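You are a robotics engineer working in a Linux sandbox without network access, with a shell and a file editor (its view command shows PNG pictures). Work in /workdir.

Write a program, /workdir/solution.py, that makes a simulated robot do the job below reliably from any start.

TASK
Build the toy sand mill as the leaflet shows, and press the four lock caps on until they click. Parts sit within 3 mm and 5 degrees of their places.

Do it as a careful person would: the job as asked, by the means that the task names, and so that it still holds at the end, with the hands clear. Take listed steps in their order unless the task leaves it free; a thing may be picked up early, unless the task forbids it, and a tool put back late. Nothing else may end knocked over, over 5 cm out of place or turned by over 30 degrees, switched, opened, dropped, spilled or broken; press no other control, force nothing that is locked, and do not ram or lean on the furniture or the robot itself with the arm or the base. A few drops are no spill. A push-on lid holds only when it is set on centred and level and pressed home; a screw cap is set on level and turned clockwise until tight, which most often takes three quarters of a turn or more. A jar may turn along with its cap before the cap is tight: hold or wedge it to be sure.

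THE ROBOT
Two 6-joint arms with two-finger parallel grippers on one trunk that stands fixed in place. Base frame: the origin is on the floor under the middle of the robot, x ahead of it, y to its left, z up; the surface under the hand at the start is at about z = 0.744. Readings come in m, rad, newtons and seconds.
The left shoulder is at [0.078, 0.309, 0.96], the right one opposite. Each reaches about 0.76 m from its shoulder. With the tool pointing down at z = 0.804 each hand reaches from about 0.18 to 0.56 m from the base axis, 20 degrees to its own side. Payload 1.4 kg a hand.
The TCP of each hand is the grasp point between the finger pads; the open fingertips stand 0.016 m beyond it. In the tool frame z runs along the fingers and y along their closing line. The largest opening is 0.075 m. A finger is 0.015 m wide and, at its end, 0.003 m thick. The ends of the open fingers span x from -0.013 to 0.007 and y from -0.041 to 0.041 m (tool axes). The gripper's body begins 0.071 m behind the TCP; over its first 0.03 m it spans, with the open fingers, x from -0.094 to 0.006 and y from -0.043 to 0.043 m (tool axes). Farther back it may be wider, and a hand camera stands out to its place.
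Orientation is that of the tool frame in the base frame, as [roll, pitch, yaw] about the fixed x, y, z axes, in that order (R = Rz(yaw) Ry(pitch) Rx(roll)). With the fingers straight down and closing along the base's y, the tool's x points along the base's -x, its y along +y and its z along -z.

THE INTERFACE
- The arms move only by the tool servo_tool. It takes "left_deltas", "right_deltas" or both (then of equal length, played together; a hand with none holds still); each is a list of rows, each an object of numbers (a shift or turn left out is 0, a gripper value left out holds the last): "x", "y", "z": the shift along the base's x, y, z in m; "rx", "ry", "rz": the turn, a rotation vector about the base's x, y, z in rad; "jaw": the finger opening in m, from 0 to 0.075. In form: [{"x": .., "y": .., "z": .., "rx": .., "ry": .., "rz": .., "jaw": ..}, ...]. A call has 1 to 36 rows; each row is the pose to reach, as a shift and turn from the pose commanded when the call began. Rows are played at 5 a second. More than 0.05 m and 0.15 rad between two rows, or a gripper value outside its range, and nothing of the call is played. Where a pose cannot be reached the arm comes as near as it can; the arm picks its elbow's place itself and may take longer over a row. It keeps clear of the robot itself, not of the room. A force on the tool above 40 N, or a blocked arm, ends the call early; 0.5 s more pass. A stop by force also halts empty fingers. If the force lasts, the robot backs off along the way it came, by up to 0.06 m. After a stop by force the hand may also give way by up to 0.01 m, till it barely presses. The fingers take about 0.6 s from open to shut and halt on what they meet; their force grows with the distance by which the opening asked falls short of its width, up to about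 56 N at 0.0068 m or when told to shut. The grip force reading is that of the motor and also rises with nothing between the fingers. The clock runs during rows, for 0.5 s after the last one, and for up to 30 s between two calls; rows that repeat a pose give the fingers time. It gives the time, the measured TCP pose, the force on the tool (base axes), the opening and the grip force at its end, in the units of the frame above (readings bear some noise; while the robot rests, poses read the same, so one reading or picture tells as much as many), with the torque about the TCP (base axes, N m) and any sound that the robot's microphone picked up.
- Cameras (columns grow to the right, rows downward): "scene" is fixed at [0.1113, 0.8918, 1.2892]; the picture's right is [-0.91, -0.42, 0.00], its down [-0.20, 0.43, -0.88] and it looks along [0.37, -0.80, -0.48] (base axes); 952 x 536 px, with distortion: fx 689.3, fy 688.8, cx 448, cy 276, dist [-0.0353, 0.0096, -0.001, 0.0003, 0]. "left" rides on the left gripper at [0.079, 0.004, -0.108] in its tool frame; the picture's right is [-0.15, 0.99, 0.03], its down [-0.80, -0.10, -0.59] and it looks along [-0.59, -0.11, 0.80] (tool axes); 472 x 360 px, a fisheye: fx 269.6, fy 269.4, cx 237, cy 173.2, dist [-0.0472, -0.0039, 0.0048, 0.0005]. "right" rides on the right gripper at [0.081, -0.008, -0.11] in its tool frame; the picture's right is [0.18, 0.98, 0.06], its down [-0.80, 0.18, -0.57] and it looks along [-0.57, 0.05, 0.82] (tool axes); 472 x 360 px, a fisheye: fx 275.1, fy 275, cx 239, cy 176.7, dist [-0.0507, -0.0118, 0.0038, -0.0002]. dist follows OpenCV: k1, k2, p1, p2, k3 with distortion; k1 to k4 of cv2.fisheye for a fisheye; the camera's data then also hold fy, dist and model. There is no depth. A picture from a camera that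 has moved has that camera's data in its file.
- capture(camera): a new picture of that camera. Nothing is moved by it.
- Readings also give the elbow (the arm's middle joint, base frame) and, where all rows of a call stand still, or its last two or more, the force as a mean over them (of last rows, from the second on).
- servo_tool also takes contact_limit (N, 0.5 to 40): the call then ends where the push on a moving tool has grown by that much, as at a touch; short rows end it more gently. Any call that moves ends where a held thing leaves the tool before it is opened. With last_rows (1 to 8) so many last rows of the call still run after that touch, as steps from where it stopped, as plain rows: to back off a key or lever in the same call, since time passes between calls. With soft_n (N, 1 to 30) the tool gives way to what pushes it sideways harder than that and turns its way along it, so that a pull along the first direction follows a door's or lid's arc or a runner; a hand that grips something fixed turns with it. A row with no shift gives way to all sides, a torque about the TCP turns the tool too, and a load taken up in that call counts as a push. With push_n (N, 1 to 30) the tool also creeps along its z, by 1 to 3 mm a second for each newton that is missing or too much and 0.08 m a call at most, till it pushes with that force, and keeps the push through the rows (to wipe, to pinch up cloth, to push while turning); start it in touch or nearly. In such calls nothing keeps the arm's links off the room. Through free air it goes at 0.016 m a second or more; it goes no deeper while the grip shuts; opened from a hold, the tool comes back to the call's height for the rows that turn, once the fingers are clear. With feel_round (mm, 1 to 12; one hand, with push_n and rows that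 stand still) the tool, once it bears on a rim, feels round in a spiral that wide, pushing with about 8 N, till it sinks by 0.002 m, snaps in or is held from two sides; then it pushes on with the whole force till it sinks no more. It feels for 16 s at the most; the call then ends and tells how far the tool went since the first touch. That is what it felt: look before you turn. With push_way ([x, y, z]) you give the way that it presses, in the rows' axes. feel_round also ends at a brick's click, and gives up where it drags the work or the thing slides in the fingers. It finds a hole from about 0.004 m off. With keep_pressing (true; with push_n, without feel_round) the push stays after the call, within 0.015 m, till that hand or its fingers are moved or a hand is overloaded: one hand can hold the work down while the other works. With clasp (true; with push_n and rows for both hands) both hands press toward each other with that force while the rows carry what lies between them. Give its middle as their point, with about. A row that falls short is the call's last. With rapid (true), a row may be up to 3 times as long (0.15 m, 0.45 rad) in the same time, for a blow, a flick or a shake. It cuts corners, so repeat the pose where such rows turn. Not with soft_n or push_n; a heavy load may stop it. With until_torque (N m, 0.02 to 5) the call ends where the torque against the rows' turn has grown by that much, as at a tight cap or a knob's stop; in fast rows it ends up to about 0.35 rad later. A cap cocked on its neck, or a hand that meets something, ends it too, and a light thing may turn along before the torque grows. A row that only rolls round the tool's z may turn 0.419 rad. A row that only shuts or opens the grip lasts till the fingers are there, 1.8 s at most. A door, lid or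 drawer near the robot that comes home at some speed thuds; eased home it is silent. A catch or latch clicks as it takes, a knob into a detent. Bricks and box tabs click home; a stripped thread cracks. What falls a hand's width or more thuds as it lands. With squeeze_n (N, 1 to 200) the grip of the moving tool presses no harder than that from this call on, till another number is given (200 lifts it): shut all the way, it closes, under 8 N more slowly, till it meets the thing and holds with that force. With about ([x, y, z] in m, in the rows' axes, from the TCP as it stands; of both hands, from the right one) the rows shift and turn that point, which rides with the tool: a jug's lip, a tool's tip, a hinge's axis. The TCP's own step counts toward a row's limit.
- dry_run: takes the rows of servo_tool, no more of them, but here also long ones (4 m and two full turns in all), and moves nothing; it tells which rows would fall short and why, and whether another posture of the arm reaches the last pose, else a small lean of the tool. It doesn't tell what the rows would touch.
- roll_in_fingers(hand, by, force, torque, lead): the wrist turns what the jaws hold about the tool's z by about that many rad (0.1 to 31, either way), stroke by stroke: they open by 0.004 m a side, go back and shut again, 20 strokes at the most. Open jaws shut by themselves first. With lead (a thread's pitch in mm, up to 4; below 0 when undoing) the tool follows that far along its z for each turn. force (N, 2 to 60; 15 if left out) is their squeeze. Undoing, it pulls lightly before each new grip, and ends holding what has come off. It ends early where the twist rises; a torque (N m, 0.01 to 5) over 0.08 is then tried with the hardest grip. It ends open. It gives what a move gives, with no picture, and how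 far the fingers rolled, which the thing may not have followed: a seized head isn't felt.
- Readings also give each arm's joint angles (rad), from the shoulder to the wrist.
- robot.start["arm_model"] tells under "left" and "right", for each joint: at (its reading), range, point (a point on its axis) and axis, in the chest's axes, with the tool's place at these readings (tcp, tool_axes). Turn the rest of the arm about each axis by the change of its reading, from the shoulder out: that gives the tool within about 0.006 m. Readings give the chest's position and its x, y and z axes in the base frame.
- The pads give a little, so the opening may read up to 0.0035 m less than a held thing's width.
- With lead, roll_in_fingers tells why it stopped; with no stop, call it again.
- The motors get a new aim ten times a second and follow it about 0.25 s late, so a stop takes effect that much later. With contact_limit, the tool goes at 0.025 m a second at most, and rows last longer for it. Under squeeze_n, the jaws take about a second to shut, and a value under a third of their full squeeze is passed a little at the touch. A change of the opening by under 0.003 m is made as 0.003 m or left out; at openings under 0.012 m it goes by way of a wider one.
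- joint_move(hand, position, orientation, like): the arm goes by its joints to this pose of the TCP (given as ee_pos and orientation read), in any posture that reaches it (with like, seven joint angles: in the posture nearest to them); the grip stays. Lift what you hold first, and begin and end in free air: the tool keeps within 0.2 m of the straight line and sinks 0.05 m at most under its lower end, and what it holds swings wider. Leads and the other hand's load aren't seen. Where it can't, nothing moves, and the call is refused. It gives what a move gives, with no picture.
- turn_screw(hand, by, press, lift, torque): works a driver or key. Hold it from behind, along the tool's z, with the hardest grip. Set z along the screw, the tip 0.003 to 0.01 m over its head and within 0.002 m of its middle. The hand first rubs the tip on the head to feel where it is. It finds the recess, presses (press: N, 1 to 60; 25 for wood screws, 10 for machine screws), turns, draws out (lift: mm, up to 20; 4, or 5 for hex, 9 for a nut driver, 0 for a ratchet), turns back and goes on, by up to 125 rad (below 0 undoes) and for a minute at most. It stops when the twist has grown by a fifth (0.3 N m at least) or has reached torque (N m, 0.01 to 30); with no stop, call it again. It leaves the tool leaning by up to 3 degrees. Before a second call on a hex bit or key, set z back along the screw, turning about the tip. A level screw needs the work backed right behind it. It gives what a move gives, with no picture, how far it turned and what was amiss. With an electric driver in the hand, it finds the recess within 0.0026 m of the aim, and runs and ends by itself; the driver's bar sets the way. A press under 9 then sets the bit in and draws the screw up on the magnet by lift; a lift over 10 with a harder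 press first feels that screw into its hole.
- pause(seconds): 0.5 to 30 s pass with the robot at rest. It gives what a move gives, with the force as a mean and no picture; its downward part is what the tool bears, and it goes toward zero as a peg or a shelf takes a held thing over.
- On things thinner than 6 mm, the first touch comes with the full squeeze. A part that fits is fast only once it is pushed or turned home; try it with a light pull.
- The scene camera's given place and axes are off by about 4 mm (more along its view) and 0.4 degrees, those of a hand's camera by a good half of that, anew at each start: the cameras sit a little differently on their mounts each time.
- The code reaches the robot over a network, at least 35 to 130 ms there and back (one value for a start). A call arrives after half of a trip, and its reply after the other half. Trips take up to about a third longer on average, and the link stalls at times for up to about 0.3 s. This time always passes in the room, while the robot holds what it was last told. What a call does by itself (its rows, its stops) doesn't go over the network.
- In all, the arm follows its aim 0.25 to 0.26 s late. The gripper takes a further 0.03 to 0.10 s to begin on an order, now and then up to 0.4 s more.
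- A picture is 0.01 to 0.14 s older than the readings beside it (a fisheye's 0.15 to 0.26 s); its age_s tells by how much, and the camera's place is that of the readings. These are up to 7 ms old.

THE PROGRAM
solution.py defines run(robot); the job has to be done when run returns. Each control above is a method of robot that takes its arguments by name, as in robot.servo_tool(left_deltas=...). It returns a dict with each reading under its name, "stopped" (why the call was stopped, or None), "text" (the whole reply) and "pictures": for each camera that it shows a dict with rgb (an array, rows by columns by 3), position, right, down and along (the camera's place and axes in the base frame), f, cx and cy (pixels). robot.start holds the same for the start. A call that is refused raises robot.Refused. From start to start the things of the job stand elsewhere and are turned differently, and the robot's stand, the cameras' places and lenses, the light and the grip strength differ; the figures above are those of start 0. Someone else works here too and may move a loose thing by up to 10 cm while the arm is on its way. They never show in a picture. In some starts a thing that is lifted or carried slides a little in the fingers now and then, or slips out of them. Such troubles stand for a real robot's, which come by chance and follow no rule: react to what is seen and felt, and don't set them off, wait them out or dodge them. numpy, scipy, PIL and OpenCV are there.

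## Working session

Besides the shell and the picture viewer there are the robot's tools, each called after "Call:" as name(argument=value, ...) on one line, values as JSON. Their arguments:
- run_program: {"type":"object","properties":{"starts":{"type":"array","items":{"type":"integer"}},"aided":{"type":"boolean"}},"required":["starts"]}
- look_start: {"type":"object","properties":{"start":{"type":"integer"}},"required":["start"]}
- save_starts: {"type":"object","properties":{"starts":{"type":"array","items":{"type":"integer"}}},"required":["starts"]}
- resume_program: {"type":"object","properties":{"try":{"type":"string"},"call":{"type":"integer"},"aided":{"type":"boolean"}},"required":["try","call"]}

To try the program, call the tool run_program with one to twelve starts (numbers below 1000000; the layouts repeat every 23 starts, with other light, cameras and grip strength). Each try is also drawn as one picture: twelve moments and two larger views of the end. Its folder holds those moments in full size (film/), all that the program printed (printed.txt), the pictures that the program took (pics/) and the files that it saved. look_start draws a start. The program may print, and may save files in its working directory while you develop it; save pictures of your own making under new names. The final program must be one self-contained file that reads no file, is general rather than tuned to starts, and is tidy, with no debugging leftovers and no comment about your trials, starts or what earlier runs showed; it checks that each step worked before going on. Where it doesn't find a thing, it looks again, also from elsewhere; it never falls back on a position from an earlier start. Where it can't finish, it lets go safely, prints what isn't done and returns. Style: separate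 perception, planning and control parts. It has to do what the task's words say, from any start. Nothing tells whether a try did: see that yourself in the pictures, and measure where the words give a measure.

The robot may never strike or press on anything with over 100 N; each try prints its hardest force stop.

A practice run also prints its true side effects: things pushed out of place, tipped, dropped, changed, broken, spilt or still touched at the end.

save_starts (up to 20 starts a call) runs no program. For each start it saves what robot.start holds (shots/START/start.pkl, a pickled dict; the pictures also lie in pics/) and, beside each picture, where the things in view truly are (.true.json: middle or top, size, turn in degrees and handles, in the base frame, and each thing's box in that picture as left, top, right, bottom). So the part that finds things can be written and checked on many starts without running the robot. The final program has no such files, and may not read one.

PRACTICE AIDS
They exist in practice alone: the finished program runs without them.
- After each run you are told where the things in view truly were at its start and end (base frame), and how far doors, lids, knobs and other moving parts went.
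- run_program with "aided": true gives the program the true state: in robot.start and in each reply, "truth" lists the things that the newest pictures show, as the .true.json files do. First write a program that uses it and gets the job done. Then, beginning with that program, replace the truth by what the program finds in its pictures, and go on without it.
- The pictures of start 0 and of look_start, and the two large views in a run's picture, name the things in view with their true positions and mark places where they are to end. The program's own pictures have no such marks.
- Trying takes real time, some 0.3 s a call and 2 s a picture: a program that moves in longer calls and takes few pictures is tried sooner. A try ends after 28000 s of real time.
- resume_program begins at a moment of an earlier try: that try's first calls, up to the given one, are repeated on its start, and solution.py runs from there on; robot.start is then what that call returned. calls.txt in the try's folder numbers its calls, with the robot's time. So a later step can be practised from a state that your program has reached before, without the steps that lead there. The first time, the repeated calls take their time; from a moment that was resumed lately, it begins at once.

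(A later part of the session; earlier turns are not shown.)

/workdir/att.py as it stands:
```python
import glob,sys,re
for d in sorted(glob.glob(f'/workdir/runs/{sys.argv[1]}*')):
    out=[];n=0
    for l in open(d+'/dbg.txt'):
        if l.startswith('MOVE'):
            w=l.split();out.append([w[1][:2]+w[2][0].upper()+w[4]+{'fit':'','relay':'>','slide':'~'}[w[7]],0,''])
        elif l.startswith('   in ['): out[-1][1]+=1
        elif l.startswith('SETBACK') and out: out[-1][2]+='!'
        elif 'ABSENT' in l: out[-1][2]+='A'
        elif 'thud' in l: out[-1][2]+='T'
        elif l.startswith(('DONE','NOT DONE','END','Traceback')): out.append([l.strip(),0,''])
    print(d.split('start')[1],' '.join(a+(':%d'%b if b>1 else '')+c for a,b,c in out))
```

```bash
cd /workdir && python3 att.py 021 && grep -n "^MOVE\|SETBACK\|examined\|looking for\|ABSENT" runs/021_start131/dbg.txt | sed 's/  */ /g; s/array//g' | cut -c1-170 | tail -60
```

```text
120 baL20~ shL20 shL38 biR20> biL20 taL20 taL30 smR20> smL20 deL20 caL20 caL30 caR30> caL30 caR38 hoL20 siL38 DONE [] [] END wall 772 cpu 72
123 shL20 shL30> shL20 biR50> biL20 taL20! taL20 smR45> smL10 deR30 caL20 caR30 caR20 caL38 hoL20 siR45 DONE [] [] END wall 820 cpu 51
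126 taR38> shR45> shR30 shR72> shR30 biR64> biR20 taR20 taR20 smR30> smR20 deR30 caR30 caR38 caR20 caR20 hoR30! hoR29 siR30 DONE [] [] END wall 782 cpu 56
131 baR30~ deR0~ shL20> shR30 shL20> shR30 biR30 taL30 taL20> taR30 smL20> smR30 deR55> deR38 caL45 caR30 caR45T! caR0~! caR0~! caR0~! caR0~! caR0~! caR0~! caR0~! caR0~! caR45! NOT DONE ['lock cap', 'lock cap', 'sand hopper', 'hopper sieve'] [] END wall 1101 cpu 191
132 caR0~ shL30 shL38 biR20 taL20 taL30 smL20 deR50 caL38 caR38 caR20 caR50 hoR38 siR38 DONE [] [] END wall 747 cpu 57
133 shL20 shL30 biL20 taL20 taL45 smR38> smL20 deR38 caL20 caL30 caR45 caR38 hoL30 siR45 DONE [] [] END wall 807 cpu 52
134 shL20 shL30 biL10 taL20 taL20 smL38> smL20:2 deL20! deL20 caR30 caL45 caR38 caL50 hoR45 siR20> siL20 DONE [] [] END wall 808 cpu 63
135 shL10 shL20 biR20 taL20 taL38 smL20:2 deR20 caR30 caR30 caR38! caR45 caL10 hoR20 siR20 siL20 DONE [] [] END wall 806 cpu 73
233:MOVE deck right tilt 55 width 46 relay cost 8.6 [ 741.9 -213.6 732.2] -> [470. 130. 732.1] call 294 wall 524 cpu 61
244:MOVE deck right tilt 38 width 46 fit cost 1.2 [469.4 133.6 732.2] -> [568.6 -30.2 877.5] call 309 wall 547 cpu 62
276:MOVE cap left tilt 45 width 18 fit cost 2.6 [ 475.4 -196.5 732.3] -> [568.8 20.4 883.5] call 342 wall 600 cpu 69
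306:MOVE cap right tilt 30 width 18 fit cost 1.8 [ 566.8 -340.9 732.6] -> [568.4 -80.9 883.8] call 375 wall 674 cpu 72
344:MOVE cap right tilt 45 width 18 fit cost 3.3 [ 626.6 -184.9 732.7] -> [618.2 -25.6 884. ] call 413 wall 767 cpu 77
357:SETBACK stopped in row 10 (right hand): the held thing left the tool; the commanded pose is now the measured one
358: looking for cap [ 648.6 -151.4 740.3] 0.13
363: examined cap True [ 768.1 -128.2 741.5] lean 90 []
364: looking for cap [ 768.1 -128.2 741.5] 0.05546771478209884
369: examined cap True [ 768.1 -128.4 741.6] lean 90 []
370:MOVE cap right tilt 0 width 0 slide cost 14.0 [ 774.5 -124.9 741.6] -> [ 736. -156.7 741.6] call 441 wall 805 cpu 89
374:SETBACK the lock cap isn't where it was
375: looking for cap [ 766.5 -128.1 741.7] 0.13
380: examined cap True [ 767.7 -128.6 741.8] lean 90 []
381: looking for cap [ 767.7 -128.6 741.8] 0.05546771478209884
386: examined cap True [ 767.9 -128.4 741.8] lean 90 []
387:MOVE cap right tilt 0 width 0 slide cost 16.5 [ 774.4 -124.9 741.8] -> [ 735.9 -156.8 741.8] call 459 wall 839 cpu 101
391:SETBACK the lock cap isn't where it was
392: looking for cap [ 766.7 -128.1 741.8] 0.13
397: examined cap True [ 767.8 -128.4 741.9] lean 90 []
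398: looking for cap [ 767.8 -128.4 741.9] 0.05546771478209884
403: examined cap True [ 768. -128.4 741.8] lean 90 []
404:MOVE cap right tilt 0 width 0 slide cost 19.0 [ 774.5 -124.9 741.8] -> [ 736. -156.8 741.8] call 477 wall 872 cpu 114
408:SETBACK the lock cap isn't where it was
409: looking for cap [ 764.9 -123.8 741.9] 0.13
414: examined cap True [ 767.5 -128.6 742.1] lean 90 []
415: looking for cap [ 767.5 -128.6 742.1] 0.05546771478209884
420: examined cap True [ 767.7 -128.6 742.1] lean 90 []
421:MOVE cap right tilt 0 width 0 slide cost 20.5 [ 774.2 -125.1 742.1] -> [ 729. -146.4 742.1] call 496 wall 907 cpu 127
425:SETBACK the lock cap isn't where it was
426: looking for cap [ 767.6 -128.6 742.1] 0.13
431: examined cap True [ 767.7 -128.4 742.2] lean 90 []
432: looking for cap [ 767.7 -128.4 742.2] 0.05546771478209884
437: examined cap True [ 767.9 -128.5 742.2] lean 90 []
438:MOVE cap right tilt 0 width 0 slide cost 22.8 [ 774.4 -125. 742.2] -> [ 735.8 -156.9 742.2] call 515 wall 943 cpu 141
442:SETBACK the lock cap isn't where it was
443: looking for cap [ 766.8 -128.1 742.2] 0.13
448: examined cap True [ 767.6 -128.7 742.5] lean 90 []
449: looking for cap [ 767.6 -128.7 742.5] 0.05546771478209884
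454: examined cap True [ 767.9 -128.6 742.4] lean 90 []
455:MOVE cap right tilt 0 width 0 slide cost 24.4 [ 774.4 -125.1 742.4] -> [ 729.2 -146.4 742.4] call 533 wall 979 cpu 153
459:SETBACK the lock cap isn't where it was
460: looking for cap [ 767.8 -128.6 742.4] 0.13
465: examined cap True [ 767.8 -128.5 742.5] lean 90 []
466: looking for cap [ 767.8 -128.5 742.5] 0.05546771478209884
471: examined cap True [ 768. -128.6 742.5] lean 90 []
472:MOVE cap right tilt 0 width 0 slide cost 26.8 [ 774.4 -125.1 742.5] -> [ 735.9 -156.9 742.5] call 552 wall 1015 cpu 166
476:SETBACK the lock cap isn't where it was
477: looking for cap [ 767.1 -128.2 742.5] 0.13
482: examined cap True [ 767.9 -128.7 742.7] lean 90 []
483: looking for cap [ 767.9 -128.7 742.7] 0.05546771478209884
488: examined cap True [ 768. -128.6 742.6] lean 90 []
489:MOVE cap right tilt 0 width 0 slide cost 28.4 [ 774.5 -125. 742.6] -> [ 729.3 -146.3 742.6] call 570 wall 1051 cpu 177
493:SETBACK the lock cap isn't where it was
494: looking for cap [ 768. -128.5 742.6] 0.13
499: examined cap True [ 768. -128.4 742.8] lean 90 []
500: looking for cap [ 768. -128.4 742.8] 0.05546771478209884
505: examined cap True [ 768.3 -128.5 742.8] lean 90 []
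506:MOVE cap right tilt 45 width 18 fit cost 3.6 [ 452.8 -267.6 734.2] -> [617.4 -27.4 884.7] call 589 wall 1089 cpu 190
510:SETBACK the lock cap isn't where it was
```

```bash
cd /workdir && cat g.py gm.py lib.py t69.py
```

```text
from tools import *
d=glob.glob(f'/workdir/runs/{sys.argv[1]}')[0];ims=[cv2.imread(f'{d}/o/{int(n):03d}.jpg') for n in sys.argv[2:]]
n=len(ims);grid(ims,min(n,2 if n<=4 else 3 if n<=9 else 4),size=(944,720) if n<=2 else (755,576) if n<=4 else (590,450) if n<=9 else (472,360),rgb=False)
from tools import *
ims=[cv2.imread(f'/workdir/runs/{a.split(":")[0]}/o/{int(n):03d}.jpg') for a in sys.argv[1:] for n in a.split(':')[1].split(',')]
n=len(ims);grid(ims,min(n,2 if n<=4 else 3 if n<=9 else 4),size=(944,720) if n<=2 else (755,576) if n<=4 else (590,450) if n<=9 else (472,360),rgb=False)
import os
os.environ['OMP_NUM_THREADS']=os.environ['OPENBLAS_NUM_THREADS']='1'
from tools import *
import time
for f in sorted(glob.glob(os.environ.get('SRC','/workdir/src')+'/[a-h]_*.py')):
    if 'dev' not in f: exec(compile(open(f).read(),f,'exec'))
KIND={v:k for k,v in NAMES.items()}
LAY=pickle.load(open('/workdir/layouts.pkl','rb'));LAY[11]=LAY[34]
def truth_parts(things):
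    things=[t for t in things if t['name'] in KIND]
    z=np.mean([t['centre'][2]-t['size'][2]/2 for t in things]);s=[t['size'][0] for t in things if t['name']=='mill base'][0]/0.182
    return [(KIND[t['name']],pose(t['centre'][:2]+[t['centre'][2] if 'wheel' in t['name'] else z],rot(EZ*np.radians(t['yaw'])))) for t in things],z,s
def compare(w,lay):
    parts,z,s=truth_parts(LAY[lay%23]);A=[];B=[];Y=[]
    for p in w.known():
        T=w.where(p);t=min((t for k,t in parts if k==p.kind),key=lambda t:np.linalg.norm(t[:3,3]-T[:3,3]))
        A.append(complex(*T[:2,3]));B.append(complex(*t[:2,3]));Y.append(0 if p.kind in ROUND else np.degrees(wrap(heading(T)-heading(t),np.pi)))
    A,B=np.array(A),np.array(B);c=np.polyfit(A,B,1);e=np.abs(np.polyval(c,A)-B)*1000
    return 'missing %s dz %.1f ds %.4f gauge %.1fmm %.4f worst %.1f mm (%s) yaw %.1f'%([p.kind for p in w.parts if not p.known],(w.table_height-z)*1000,w.scale-s,np.abs((A-B).mean())*1000,abs(c[0]),e.max(),w.known()[e.argmax()].kind,np.abs(Y).max())
def overlay(w,pic,k=2):
    now=w.postures;w.postures=pic.postures;cam,th=w.view(pic);w.postures=now
    B=[(kd,inverse(pic.camera)@cam@T if kd in KIT else T,s) for kd,T,s in w.bodies(th)]
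    return draw(pic,B,k)
def draw(pic,B,k=2):
    ol=Outline(pic,B,range(len(B)));im=cv2.resize(pic.rgb,None,fx=k,fy=k,interpolation=cv2.INTER_CUBIC)
    for p in ol.pixel: cv2.circle(im,tuple(((p+.5)*k*16-8).astype(int).tolist()),14,(0,255,255),-1,cv2.LINE_AA,4)
    return im
class Replay:
    """Feeds logged replies to a checkpointed builder."""
    def __init__(s,run,call):
        import pickle
        exec(open('/workdir/src/x_dbg.py').read(),globals());globals()['DBG']=sys.stdout
        s.dir=glob.glob(f'/workdir/runs/{run}')[0];s.L=loadq(s.dir+'/log.pkl');s.b=load_checkpoint(f'{s.dir}/ck/{call}.pkl');s.n=call;s.w=s.b.world
    def next(s):
        while True:
            s.n+=1;n,kw,o=s.L[s.n]
            if n=='capture': d=o['pictures'][kw['camera']];return Picture(kw['camera'],dict(d,rgb=cv2.imdecode(d['rgb'],1)),s.w.postures)
            for h in HANDS:
                if 'jaw' in kw.get(h+'_deltas',[{}])[0]: s.b.rig.arms[h].gripping=kw[h+'_deltas'][0]['jaw']==0
            s.b.rig.read(o)
    def part(s,kind): return [p for p in s.w.parts if p.kind==kind]
def load_case(path):
    class U(pickle.Unpickler):
        def persistent_load(self, k): return SHAPES[k[1:]] if k[0] == 'S' else globals()[k[1:]]
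    return U(open(path, 'rb')).load()
def dbg(*a): print(*a)
from t63 import *
run,c=sys.argv[1].split(':');R=Replay(run,int(c));b=R.b;w=R.w;seat=b.open_seat()
for p in w.parts: p.known=True
p=[p for p in b.foreman.loose() if p.kind==seat.kind and Planner(w,p,w.scene()).astray][0]
self=Planner(w,p,w.scene());spots=b.foreman.spots
kind, up = self.part.kind, self.T[2, :3]
natural = unit(up * [1, 0, 1]) if kind in WHEELS else EZ
axis = unit(np.cross(up + 0.01 * EY, natural));np.set_printoptions(precision=3);print(up,axis)
for lean in np.radians(self.RIGHTING.get(kind, (0,))):
    rest = shifted(self.resting(turning(natural, EZ) @ rot(axis * lean)), 0.003 * (kind == "cap") * EZ)
    u1 = [hold for hold in self.options if self.clears_table(rest @ hold.seated, hold)]
    usable=[h for h in u1 if self.fits(h)]
    pk=self.picks(8, usable) if usable else []
    print(round(np.degrees(lean)),len(self.options),len(u1),len(usable),[(round(c,1),h[0],tilt(self.T@ho.T),tilt(rest@ho.T),round(ho.width*1000)) for c,h,ho,_ in pk],bool(pk and self.relay(pk,None,spots,rest)))
print('any',[(round(c,1),h[0],tilt(self.T@ho.T),round(ho.width*1000)) for c,h,ho,_ in self.picks(4)])
grid([topview(w)],1,rgb=False)
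print(w.scale, (self.T[2,3]-w.table_height))
for h in self.options:
    if abs(h.T[:3,1]@axis-1)<.01: print(tilt(self.T@h.T),tilt(rest@h.T),'%.1f %.1f'%(1000*self.others.finger_height(self.T@h.T,h.width),1000*self.others.finger_height(rest@h.T,h.width)),[round(1000*self.others.height(SHAPES[k],self.T@h.T)) for k in('palm','bracket')])
```

```bash
cd /workdir && sed -n '344,392p;500,515p' runs/021_start131/dbg.txt | sed 's/  */ /g; s/array//g' | cut -c1-170; grep -n "^def \|^class \|^    def " src/d_world.py src/c_vision.py | cut -c1-130
```

```text
MOVE cap right tilt 45 width 18 fit cost 3.3 [ 626.6 -184.9 732.7] -> [618.2 -25.6 884. ] call 413 wall 767 cpu 77
 pic 155 right cap 32/1.00
 pic 156 right cap 37/0.95
 seen [ 0.6 -0.9 -1.3 3.2 1.6 1.8]
 settle [-2.4 -0.8 -4. 3. 11.5 3. ]
 settle [-1.6 -0.9 -2.4 2.8 7.1 0.6]
 settle [-1.1 0.2 -2.3 9.8 5. -3.3]
 settle [-0.7 -0.6 -1.3 5.7 1.9 0.8]
 gap 16.2 of 17.7
 pic 157 right cap 32/0.97
 pic 158 scene cap 10/0.71
 in hand [ 0.4 -0. -0.1 -0.2 -44.5 -1.3] gap 16.2
 !! 426 ['heard: thud', 'stopped in row 10 (right hand): the held thing left the tool; the commanded pose is now the measured one']
SETBACK stopped in row 10 (right hand): the held thing left the tool; the commanded pose is now the measured one
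 looking for cap [ 648.6 -151.4 740.3] 0.13
 pic 159 right cap 13/1.00
 pic 160 scene cap 15/1.00
 pic 161 right cap 13/1.00
 pic 162 scene cap 15/1.00
 examined cap True [ 768.1 -128.2 741.5] lean 90 []
 looking for cap [ 768.1 -128.2 741.5] 0.05546771478209884
 pic 163 right cap 22/1.00
 pic 164 scene cap 15/1.00
 pic 165 right cap 17/1.00
 pic 166 scene cap 15/1.00
 examined cap True [ 768.1 -128.4 741.6] lean 90 []
MOVE cap right tilt 0 width 0 slide cost 14.0 [ 774.5 -124.9 741.6] -> [ 736. -156.7 741.6] call 441 wall 805 cpu 89
 pic 167 right cap 32/0.89
 regain cap
 pic 168 right cap 10/0.00
SETBACK the lock cap isn't where it was
 looking for cap [ 766.5 -128.1 741.7] 0.13
 pic 169 right cap 14/1.00
 pic 170 scene cap 15/1.00
 pic 171 right cap 14/1.00
 pic 172 scene cap 15/1.00
 examined cap True [ 767.7 -128.6 741.8] lean 90 []
 looking for cap [ 767.7 -128.6 741.8] 0.05546771478209884
 pic 173 right cap 22/1.00
 pic 174 scene cap 15/1.00
 pic 175 right cap 17/1.00
 pic 176 scene cap 15/1.00
 examined cap True [ 767.9 -128.4 741.8] lean 90 []
MOVE cap right tilt 0 width 0 slide cost 16.5 [ 774.4 -124.9 741.8] -> [ 735.9 -156.8 741.8] call 459 wall 839 cpu 101
 pic 177 right cap 33/0.97
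 regain cap
 pic 178 right cap 0/0.00
SETBACK the lock cap isn't where it was
 looking for cap [ 766.7 -128.1 741.8] 0.13
 looking for cap [ 768. -128.4 742.8] 0.05546771478209884
 pic 243 right cap 22/1.00
 pic 244 scene cap 15/1.00
 pic 245 right cap 17/1.00
 pic 246 scene cap 15/1.00
 examined cap True [ 768.3 -128.5 742.8] lean 90 []
MOVE cap right tilt 45 width 18 fit cost 3.6 [ 452.8 -267.6 734.2] -> [617.4 -27.4 884.7] call 589 wall 1089 cpu 190
 pic 247 right cap 34/0.86
 regain cap
 pic 248 right cap 34/0.00
SETBACK the lock cap isn't where it was
NOT DONE ['lock cap', 'lock cap', 'sand hopper', 'hopper sieve'] []
END wall 1101 cpu 191
src/d_world.py:10:class Guess:
src/d_world.py:13:    def __init__(self, T, slopes):
src/d_world.py:16:    def __matmul__(self, other):
src/d_world.py:21:    def inverse(self):
src/d_world.py:26:class Node:
src/d_world.py:29:    def __init__(self, world, T, sigmas):
src/d_world.py:33:    def reset(self, T, sigmas, pivot=None):
src/d_world.py:39:    def loosen(self, sigmas):
src/d_world.py:42:    def guess(self):
src/d_world.py:49:class ArmModel:
src/d_world.py:62:    def __init__(self, world, kinematics, mount):
src/d_world.py:70:    def anchor(self, q):
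src/d_world.py:76:    def drift(self, q, travel):
src/d_world.py:86:    def weight_torques(self, q):
src/d_world.py:92:    def corrected(self, q, lag):
src/d_world.py:102:    def footing(self):
src/d_world.py:105:    def tool(self, q, lag=np.zeros(6)):
src/d_world.py:112:    def true_joints(self, T):
src/d_world.py:116:    def slack(self, T):
src/d_world.py:121:    def joints_for(self, T, lag=np.zeros(6)):
src/d_world.py:129:class Part:
src/d_world.py:133:    def __init__(self, kind, node):
src/d_world.py:138:    def play(self):
src/d_world.py:148:class Silhouette:
src/d_world.py:151:    def __init__(self, world, picture, part, margin, count):
src/d_world.py:166:    def gains(self, T):
src/d_world.py:170:    def votes(self, points):
src/d_world.py:179:class World:
src/d_world.py:183:    def __init__(self, start):
src/d_world.py:199:    def allot(self, sigmas):
src/d_world.py:206:    def scale(self):
src/d_world.py:210:    def table_height(self):
src/d_world.py:213:    def known(self):
src/d_world.py:216:    def held(self, hand):
src/d_world.py:219:    def frame(self, holder, cache=None):
src/d_world.py:230:    def where(self, thing):
src/d_world.py:234:    def middle(self, part):
src/d_world.py:237:    def scene(self):
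src/d_world.py:240:    def attach(self, part, holder, T, doubt=1.0, pivot=None):
src/d_world.py:246:    def resting(self, part, T):
src/d_world.py:250:    def lay(self, part, T, doubt=2.0):
src/d_world.py:255:    def discover(self, part, T):
src/d_world.py:264:    def suppose(self, part, T):
src/d_world.py:269:    def lose(self, part):
src/d_world.py:273:    def advance(self, postures):
src/d_world.py:279:    def view(self, picture):
src/d_world.py:297:    def bodies(self, things):
src/d_world.py:300:    def learn_table(self, picture):
src/d_world.py:308:    def observe(self, picture, watched=()):
src/d_world.py:323:    def realigned(self, picture, x, P):
src/d_world.py:336:    def seek_odd_parts(self, picture, watched, x, P, fitted):
src/d_world.py:356:    def fit(self, picture, ignored):
src/d_world.py:385:    def sieve_is_nested(self):
src/d_world.py:390:    def match_sieve(self, picture):
src/d_world.py:403:    def telling_edges(self, picture, things):
src/d_world.py:419:    def reach(self, picture, outline, things):
src/d_world.py:431:    def normal_equations(self, picture, outline, things, reach, ignored):
src/d_world.py:456:    def shared_error(self, picture, kind, T):
src/d_world.py:466:    def replay(self, pictures, doubt):
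src/d_world.py:484:class Finder:
src/d_world.py:489:    def __init__(self, world, pictures, least_edges=18):
src/d_world.py:501:    def colour_maps(picture, robot):
src/d_world.py:515:    def votes(self, points, names):
src/d_world.py:525:    def support(self, points, paint):
src/d_world.py:531:    def bare_table(self, spots):
src/d_world.py:536:    def table_top(self):
src/d_world.py:549:    def hot_spots(self, kind, height):
src/d_world.py:570:    def candidates(self, kind, lean, count):
src/d_world.py:597:    def taken(self, points, margin):
src/d_world.py:600:    def views(self, kind, T):
src/d_world.py:610:    def refine(self, kind, T, freedom):
src/d_world.py:638:    def resting_matches(self, part, lean, enough):
src/d_world.py:656:    def lying_matches(self, part, enough):
src/d_world.py:659:    def tumbled_matches(self, part, silhouettes):
src/d_world.py:669:def best_pose(matches, least_share):
src/d_world.py:674:def hole_evidence(picture, T):
src/d_world.py:683:def tumbled_poses(world, part, silhouettes):
src/d_world.py:708:def find_base(world, pictures):
src/d_world.py:728:def make_map(world, pictures):
src/d_world.py:763:def regain(world, part, pictures):
src/d_world.py:769:    def varied(step):
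src/d_world.py:773:    def loss(step):
src/d_world.py:783:def track(world, pictures, parts):
src/d_world.py:785:    def observe():
src/d_world.py:801:def clearances(world, parts, points, far):
src/c_vision.py:16:def chroma(rgb):
src/c_vision.py:23:def likeness(colours, paint, table):
src/c_vision.py:36:class Picture:
src/c_vision.py:39:    def __init__(self, name, data, postures):
src/c_vision.py:52:    def project(self, points):
src/c_vision.py:67:    def rays(self, pixels):
src/c_vision.py:82:    def locate(self, points):
src/c_vision.py:86:    def inside(self, pixels, margin=3):
src/c_vision.py:93:    def sample(self, pixels):
src/c_vision.py:97:    def table_tint(self, spot):
src/c_vision.py:106:def shown(pictures, part):
src/c_vision.py:115:def landmarks(picture):
src/c_vision.py:123:def first_hits(bodies, rays):
src/c_vision.py:125:    def cone(to, radius):
src/c_vision.py:154:def loops(shape, eye):
src/c_vision.py:168:class Outline:
src/c_vision.py:171:    def __init__(self, picture, bodies, wanted, spacing=3.0):
src/c_vision.py:191:    def trace(picture, shape, T, scale, spacing):
src/c_vision.py:208:    def visible(self, picture, bodies):
src/c_vision.py:221:    def keep(self, mask):
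src/c_vision.py:225:    def profiles(self, picture, offsets):
src/c_vision.py:230:    def seek(self, picture, bodies, reach):
src/c_vision.py:244:    def colour_step(self, picture, paints, reach):
src/c_vision.py:267:    def steepest(self, picture, rough, coloured):
src/c_vision.py:281:    def equations(self, index, T, scale, swell, spread):
src/c_vision.py:292:    def common_shift(self, picture, bodies, reach):
```

```bash
cd /workdir && python3 g.py 021_start131 163 167 168 177 178 247 248 155 156 && sed -n '49,128p;179,465p;763,800p' src/d_world.py
```

```text
class ArmModel:
    """Where the tool truly is for given joint readings: offsets, sag and backlash in the joints, a shift of the tool
    as far as the joints allow it, and a wandering rest in both."""

    TERMS = np.array([[0.025, 0.015, 0.015, 0.06, 0.05, 0.06],      # offset
                      [0.004, 0.006, 0.006, 0.006, 0.006, 0.003],   # gain
                      [0, 0.0015, 0.0015, 0.002, 0.002, 0],         # sag per N m
                      [0, 0.002, 0.002, 0.002, 0.002, 0],           # backlash taken up by weight
                      [0.002, 0.0015, 0.0015, 0.002, 0.002, 0.002]])  # backlash taken up by friction
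    WANDER = np.array([0.0013, 0.0012, 0.0015, 0.002, 0.002, 0.002, 0.0002, 0.0002, 0.0001])
    ASTRAY = np.array([0.01] * 6 + [0.007, 0.007, 0.004])
    MASSES = np.array([1.5, 1.0, 0.47, 0.4, 0.7])

    def __init__(self, world, kinematics, mount):
        self.world, self.kin = world, kinematics
        self.terms, self.wander = world.allot(self.TERMS.ravel()), world.allot(self.WANDER)
        self.shift = world.allot([0.04, 0.02, 0.02])
        self.stand = Node(world, pose(kinematics.origin), [0.003, 0.003, 0.003, 0.012, 0.015, 0])
        self.flange = Node(world, np.eye(4), [0.0015, 0.001, 0.002, 0.004, 0.004, 0])
        self.mount = Node(world, mount, [0.002] * 3 + [0.004] * 3)

    def anchor(self, q):
        """Take in that with these readings the fingertips are within some millimetres of where they are read."""
        tool, P = self.tool(q), self.world.P
        slopes = adjoint(pose(-tool.T[:3, 3]))[:3] @ tool.slopes
        P -= P @ slopes.T @ np.linalg.solve(slopes @ P @ slopes.T + 0.007 ** 2 * np.eye(3), slopes @ P)

    def drift(self, q, travel):
        """What the model doesn't explain changes as the joints travel, and is largest at full stretch."""
        kept = np.exp(-np.r_[travel, [travel[2]] * 3] / 0.12 - min(travel.max() / 0.04, 0.1))
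        size = self.WANDER * np.r_[np.ones(6), [1 + 35 * max(0.85 - q[2], 0)] * 3]
        x, P = self.world.x, self.world.P
        x[self.wander] *= kept
        P[self.wander] *= kept[:, None]
        P[:, self.wander] *= kept
        P[self.wander, self.wander] += (1 - kept ** 2) * size ** 2

    def weight_torques(self, q):
        _, points, axes = self.kin.chain(q)
        centres = np.vstack([(points[1:5] + points[2:]) / 2, points[5] + 0.08 * axes[5]])
        moments = np.array([self.MASSES[max(j - 1, 0):] @ (centres[max(j - 1, 0):] - points[j]) for j in range(6)])
        return 9.81 * (moments[:, 0] * axes[:, 1] - moments[:, 1] * axes[:, 0])

    def corrected(self, q, lag):
        """The true joint angles, and their slopes by the state."""
        torques, J = self.weight_torques(q), self.kin.jacobian(q)
        features = np.r_[np.ones(6), q - [0, 0.4, 1.4, 1, 0, 0], torques - [0, 6, 5, 0, 0, 0],
                         np.tanh(torques / [1, 0.3, 0.3, 0.08, 0.08, 1]), lag]
        slopes = np.zeros((6, len(self.world.x)))
        slopes[:, self.terms], slopes[:, self.wander[:6]] = np.tile(np.eye(6), len(self.TERMS)) * features, np.eye(6)
        slopes[:, self.shift] = np.linalg.solve(J.T @ J + 0.028 ** 2 * np.eye(6), J[:3].T)
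        return q + slopes @ self.world.x, slopes

    def footing(self):
        return self.stand.guess() @ pose(-self.kin.origin)

    def tool(self, q, lag=np.zeros(6)):
        q, slopes = self.corrected(q, lag)
        T, points, axes = self.kin.chain(q)
        slopes = np.vstack([np.cross(points, axes).T, axes.T]) @ slopes
        slopes[:3, self.wander[6:]] = np.eye(3)
        return self.footing() @ Guess(shifted(T, self.world.x[self.wander[6:]]), slopes) @ self.flange.guess()

    def true_joints(self, T):
        """The true joint angles for one tool pose or a stack of them."""
        return self.kin.inverse(inverse(self.footing().T) @ T @ inverse(self.flange.guess().T))

    def slack(self, T):
        """Distance from the joints' limits, which hold for the readings too, at a tool pose or a stack of them."""
        read = self.true_joints(pose(-self.world.x[self.shift]) @ T) - self.world.x[self.terms[:6]]
        return np.minimum(self.kin.slack(self.true_joints(T)), self.kin.slack(read))

    def joints_for(self, T, lag=np.zeros(6)):
        """Joint readings for a true tool pose, or for the nearest one that the arm reaches."""
        q = self.kin.nearest(T)
        for _ in range(3):
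            q = self.kin.nearest(moved(T, difference(self.kin.forward(q), self.tool(q, lag).T)))
        return q


class World:
    SIZE = 220
    BLUR = {"yellow": 0.3, "orange": 0.25, "dark": 0.5}

    def __init__(self, start):
        self.x, self.P, self.used = np.zeros(self.SIZE), np.zeros((self.SIZE, self.SIZE)), 0
        self.rng = np.random.default_rng(0)
        self.table = Node(self, pose([0, 0, 0.742]), [0, 0, 0.008, 0, 0, 0])
        self.size_index = self.allot([0.025])[0]
        self.swell = dict(zip(("scene",) + HANDS, self.allot([0.15] * 3)))
        self.x[list(self.swell.values())] = -0.18
        stated = {name: Picture(name, data, {}).stated for name, data in start["pictures"].items()}
        self.scene_camera = Node(self, stated["scene"], [0.005] * 3 + [0.008] * 3)
        self.arms = {h: ArmModel(self, Kinematics(h, start), inverse(read_pose(start, h)) @ stated[h]) for h in HANDS}
        self.parts = [Part(kind, Node(self, np.eye(4), [0] * 6)) for kind, count in KIT.items() for _ in range(count)]
        self.base, self.hopper, self.sieve = (part for part in self.parts if part.kind in ("base", "hopper", "sieve"))
        for arm in self.arms.values():
            arm.anchor(arm.kin.joints(start))
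        self.postures, self.tints, self.first_doubt = {}, {name: [] for name in stated}, self.P.copy()

    def allot(self, sigmas):
        index = np.arange(self.used, self.used + len(sigmas))
        self.P[index, index] = np.square(sigmas)
        self.used += len(sigmas)
        return index

    @property
    def scale(self):
        return 1 + self.x[self.size_index]

    @property
    def table_height(self):
        return self.table.guess().T[2, 3]

    def known(self):
        return [part for part in self.parts if part.known and (part.holder is not self.base or self.base.known)]

    def held(self, hand):
        return next((part for part in self.known() if part.holder == hand), None)

    def frame(self, holder, cache=None):
        cache = {} if cache is None else cache
        if holder not in cache:
            if holder is None:
                cache[holder] = self.table.guess()
            elif holder in HANDS:
                cache[holder] = self.arms[holder].tool(*self.postures[holder][:2])
            else:
                cache[holder] = self.frame(holder.holder, cache) @ holder.node.guess()
        return cache[holder]

    def where(self, thing):
        """Pose of a part or of a hand's tool."""
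        return self.frame(thing).T

    def middle(self, part):
        return apply(self.where(part), part.shape.centre * self.scale)

    def scene(self):
        return [(part, self.where(part)) for part in self.known()]

    def attach(self, part, holder, T, doubt=1.0, pivot=None):
        """From now on the part rides on this holder, at about this pose in the room."""
        local = inverse(self.where(holder)) @ (unrolled(part.kind, T) if holder is None else T)
        part.holder, part.known, part.votes = holder, True, 0
        part.node.reset(local, part.play() * doubt, pivot)

    def resting(self, part, T):
        """This pose, lowered or raised until the part touches the table."""
        return shifted(T, EZ * (self.table_height - apply(T, part.shape.corners * self.scale)[:, 2].min()))

    def lay(self, part, T, doubt=2.0):
        """Take the part to rest on the table, turned like this pose."""
        free = 8 if part.kind in WHEELS or T[2, 2] < 0.95 else 1
        self.attach(part, None, self.resting(part, T), np.array([doubt, doubt, free, min(free, 3), min(free, 3), doubt]))

    def discover(self, part, T):
        """Take in a lost part's pose, turned as near to its last one as its symmetry allows. It may be propped up."""
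        T = min(T @ symmetries(part.kind), key=lambda twin: apart(twin, self.where(part)))
        if apart(self.resting(part, T), T) < 0.001 and np.abs(LEANS[part.kind] - lean_of(part.kind, T)).min() < 0.001:
            self.lay(part, T)
        else:
            self.attach(part, None, T, 2.0)
            part.node.loosen([0, 0, 0.002, 0.06, 0.06, 0])

    def suppose(self, part, T):
        """The part is to be looked for near this pose."""
        self.attach(part, None, T)
        part.known = False

    def lose(self, part):
        """The part is somewhere on the table, likely near the spot under its last place."""
        self.suppose(part, self.resting(part, pose(self.where(part)[:3, 3])))

    def advance(self, postures):
        """Take in new readings."""
        for hand, posture in postures.items():
            self.arms[hand].drift(posture.joints, np.abs(posture.joints - self.postures.get(hand, posture).joints))
        self.postures = dict(postures)

    def view(self, picture):
        """The camera's pose, and each body's owner, kind and pose in the camera."""
        cache = {}
        if picture.name == "scene":
            camera = self.scene_camera.guess()
        else:
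            camera = self.frame(picture.name, cache) @ self.arms[picture.name].mount.guess()
        eye = camera.inverse()
        things = [(part, part.kind, eye @ self.frame(part, cache)) for part in self.known()]
        for hand, posture in self.postures.items():
            tool = eye @ self.frame(hand, cache)
            things += [(hand, "finger+", tool @ pose(EY * posture.gap / 2)),
                       (hand, "finger-", tool @ pose(-EY * posture.gap / 2)), (None, "palm", tool)]
            if hand != picture.name:
                things.append((None, "bracket", tool))
                things += [(None, kind, eye @ T) for kind, T in self.arms[hand].kin.limbs(posture.joints)]
        return camera.T, things + [(None, "beam", eye)]

    def bodies(self, things):
        return [(kind, guess.T, self.scale if kind in KIT else 1.0) for _, kind, guess in things]

    def learn_table(self, picture):
        """Each camera's idea of the table's colour comes from around the base."""
        tint = picture.table_tint(self.where(self.base)[:3, 3]) if self.base.known else None
        tints = self.tints[picture.name]
        if tint is not None:
            tints.append(tint)
        picture.table = np.median(tints or [USUAL_TABLE], 0)

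    def observe(self, picture, watched=()):
        """Fit the state to a picture. Where most of a hand's picture doesn't match, the arm's model is doubted first."""
        self.advance(picture.postures)
        picture.camera = self.view(picture)[0]
        self.learn_table(picture)
        x, P = self.x.copy(), self.P
        fitted = self.fit(picture, [])
        if picture.name in HANDS and landmarks(picture)[0] < 0.45:
            x, P = self.realigned(picture, x, P)
            self.x, self.P = x.copy(), P
            fitted = self.fit(picture, [])
        self.seek_odd_parts(picture, watched, x, P, fitted)
        if self.sieve_is_nested():
            self.match_sieve(picture)

    def realigned(self, picture, x, P):
        """This state with the hand's camera set free and moved, if that makes several things match; else as it is."""
        wander = self.arms[picture.name].wander
        self.x, self.P = x.copy(), P.copy()
        self.P[wander, wander] += ArmModel.ASTRAY ** 2
        for _ in range(2):
            self.fit(picture, [])
        share, count = landmarks(picture)
        if share < 0.65 or count < 2:
            return x, P
        x[wander] = self.x[wander]
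        return x, self.P

    def seek_odd_parts(self, picture, watched, x, P, fitted):
        """Parts that don't match a fit from this state are sought in widening circles, and then left out.
        Whether a part has moved in a hand is for that hand's camera to tell."""
        afar = [part for part in self.parts if part.holder in HANDS and part.holder != picture.name]
        (posterior, misfits), strikes, ignored = fitted, collections.Counter(), []
        for _ in range(4):
            odd = [part for part, misfit in misfits.items() if part not in ignored
                   and (misfit > 22 or ((part in watched or strikes[part]) and shown([picture], part) is False))]
            if not odd:
                break
            strikes.update({part: 3 if part in afar else 1 for part in odd})
            self.x, self.P = x.copy(), P.copy()
            for part, count in strikes.items():
                part.node.loosen(part.play() * (0, 1, 3.5, 0)[count])
            ignored = [part for part in strikes if strikes[part] == 3]
            posterior, misfits = self.fit(picture, ignored)
        self.P = posterior
        for part in ignored:
            picture.matches[part] = (picture.matches.get(part, (0,))[0] * (part not in afar), 0.0)

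    def fit(self, picture, ignored):
        """An iterated filter update on the edges. Gives the new covariance and each part's misfit."""
        prior, limit = self.x.copy(), None
        posterior, misfits = self.P, {}
        for _ in range(9):
            things = self.view(picture)[1]
            bodies = self.bodies(things)
            outline = self.telling_edges(picture, things)
            if not len(outline.body):
                break
            reach, shift = self.reach(picture, outline, things), 0.0
            if limit is None:
                limit = min(reach.max(), 18.0)
                sure = np.percentile(np.append(reach[outline.body < len(self.known())], 50), 20)
                if sure > 14:
                    shift = outline.common_shift(picture, bodies, min(1.5 * sure, 65))
            reach = np.clip(reach, 2.5, max(limit, 2.5))
            outline.seek(picture, bodies, reach)
            for again, allowance in enumerate((2 * shift, 0.0)):
                things = self.view(picture)[1] if again else things
                H, g, misfits = self.normal_equations(picture, outline, things, reach + allowance, ignored)
                posterior = np.linalg.solve(np.eye(self.SIZE) + self.P @ H, self.P)
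                self.x = prior - posterior @ (g + H @ (prior - self.x))
            if limit <= 2.5:
                break
            limit /= 1.7
        picture.camera = self.view(picture)[0]
        return (posterior + posterior.T) / 2, misfits

    def sieve_is_nested(self):
        """Whether the sieve is in or just over the mill's hopper, where its edges are mixed up with the rim's."""
        return ({self.sieve, self.hopper} <= set(self.known()) and self.hopper.holder is self.base
                and np.linalg.norm((self.where(self.sieve) - self.where(self.hopper))[:3, 3]) < (HOPPER_HEIGHT + 10) * MM)

    def match_sieve(self, picture):
        """In the hopper the sieve is matched by its silhouette. Once it is let go, the hands' pictures vote on how
        it rests."""
        sieve, silhouette = self.sieve, Silhouette(self, picture, self.sieve, 0.006, 100)
        if sieve.holder is self.base and picture.name in HANDS:
            rests = [self.where(self.hopper) @ pose(T[:3, 3] * self.scale, T[:3, :3]) for T in SIEVE_RESTS]
            votes = sieve.votes + np.array([silhouette.gains(T).sum() for T in rests])
            self.attach(sieve, self.base, rests[votes.argmax()])
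            sieve.votes = votes
            dbg("      votes", votes[7:].max() - votes[:7].max())  # dev
        gains = silhouette.gains(self.where(sieve))
        picture.matches[sieve] = len(gains) // 30, min(2 * (gains > 0).sum() / max(len(gains), 1), 1.0)

    def telling_edges(self, picture, things):
        """The outlines of the parts and of the camera's own empty fingers, but for those that mislead: inside the
        filled hopper, on the sieve's knob in the fingers' shade, and on its glossy disc when seen edge on."""
        nested = self.sieve_is_nested()
        outline = Outline(picture, self.bodies(things), [
            index for index, (owner, kind, _) in enumerate(things)
            if kind in KIT or (owner == picture.name and not self.postures[owner].gripping)])
        for index, (owner, _, guess) in enumerate(things):
            others, radius, height = outline.body != index, np.hypot(*outline.local.T[:2]), outline.local[:, 2]
            if owner is self.sieve:
                glare = abs(unit(inverse(guess.T)[:3, 3])[2]) < (0.1 if picture.name in HANDS else 0.4)
                outline.keep(others | ~(nested | np.where(height > 0.003, owner.holder in HANDS, glare)))
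            elif owner is self.hopper and nested:
                outline.keep(others | (radius > (HOPPER_RADIUS - 1) * MM) | (height < 2 * SPOUT_HEIGHT * MM))
        return outline

    def reach(self, picture, outline, things):
        """How far from each outline point its edge may lie, in pixels."""
        reach = np.zeros(len(outline.body))
        across = (picture.rays(outline.pixel + outline.normal) - unit(outline.point)) * picture.focal[0] ** 2
        across /= np.linalg.norm(outline.point, axis=1, keepdims=True)
        slopes = np.c_[across, np.cross(outline.point, across)]
        for index in np.unique(outline.body):
            own, twist = outline.body == index, things[index][2].slopes
            variance = ((slopes[own] @ (twist @ self.P @ twist.T)) * slopes[own]).sum(1)
            reach[own] = 2.5 + 2.5 * np.sqrt(np.abs(variance))
        return reach

    def normal_equations(self, picture, outline, things, reach, ignored):
        H, g, misfits = np.zeros_like(self.P), np.zeros_like(self.x), {}
        swell = self.swell[picture.name]
        picture.matches = {}
        for index in np.unique(outline.body):
            owner, kind, guess = things[index]
            is_part = kind in KIT
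            residual, slopes, weight, matched = outline.equations(index, guess.T, self.scale if is_part else 1.0,
                                                                  self.x[swell], reach[outline.body == index] / 4)
            share = matched.mean()
            h, pull = slopes.T * weight @ slopes, slopes.T @ (weight * residual)
            damping = np.linalg.inv(np.eye(8) + h @ self.shared_error(picture, kind, guess.T))
            h, pull = damping @ h, damping @ pull
            chain = np.vstack([guess.slopes, np.zeros((2, self.SIZE))])
            chain[6, self.size_index] = chain[7, swell] = is_part
            trusted = share > 0.4 and len(residual) >= 6 and owner not in ignored
            if is_part:
                own = chain[:, owner.node.index] * owner.play()
                misfits[owner] = trusted * (pull @ own) @ np.linalg.solve(own.T @ h @ own + np.eye(6), pull @ own)
                picture.matches[owner] = (len(residual), share)
            if trusted:
                H += chain.T @ h @ chain
                g += chain.T @ pull
        return H, g, misfits

    def shared_error(self, picture, kind, T):
        """Covariance of the error that all edges of one body have in common."""
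        shape = SHAPES[kind]
        centre = apply(T, shape.centre)
        pixels = self.BLUR.get(PAINT.get(kind, "dark"), 0.15)
        shift = math.hypot(pixels * np.linalg.norm(centre) / picture.focal[0], 0.00007)
        about = np.eye(8)
        about[:6, :6] = adjoint(pose(centre))
        return about * np.square([shift] * 3 + [shift / shape.radius] * 3 + [0.001, pixels]) @ about.T

def regain(world, part, pictures):
    """Move a part's believed pose to where, some way around, its silhouette covers its colour best."""
    rng, local, holder = world.rng, part.node.guess().T, world.where(part.holder)
    centre = apply(local, part.shape.centre * world.scale)
    silhouettes = [Silhouette(world, picture, part, 0.02, 36) for picture in pictures]

    def varied(step):
        step = step * part.play()
        return holder @ pose(centre + step[:3], rot(step[3:])) @ shifted(local, -centre)

    def loss(step):
        return 0.01 * step @ step - sum(silhouette.gains(varied(step)).sum() for silhouette in silhouettes)

    steps = rng.normal(0, 9, (80, 6))
    for _ in range(12):
        best = np.array(sorted(steps, key=loss)[:12])
        steps = np.vstack([best[:3], rng.multivariate_normal(best.mean(0), 1.4 * np.cov(best.T) + 0.1 * np.eye(6), 45)])
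    world.attach(part, part.holder, varied(steps[0]), 1.5)


def track(world, pictures, parts):
    """Follow parts through pictures of one moment. Gives those that are neither where they were nor near there."""
    def observe():
        for picture in pictures:
            world.observe(picture, parts)

    observe()
    for part in sorted(parts, key=lambda part: part is not world.base):
        if shown(pictures, part) is False:
            dbg("      regain", part.kind)  # dev
            before = world.x.copy(), world.P.copy(), part.node.reference, part.node.pivot
            regain(world, part, pictures)
            observe()
            if not shown(pictures, part):
                world.x, world.P, part.node.reference, part.node.pivot = before
                yield part
```

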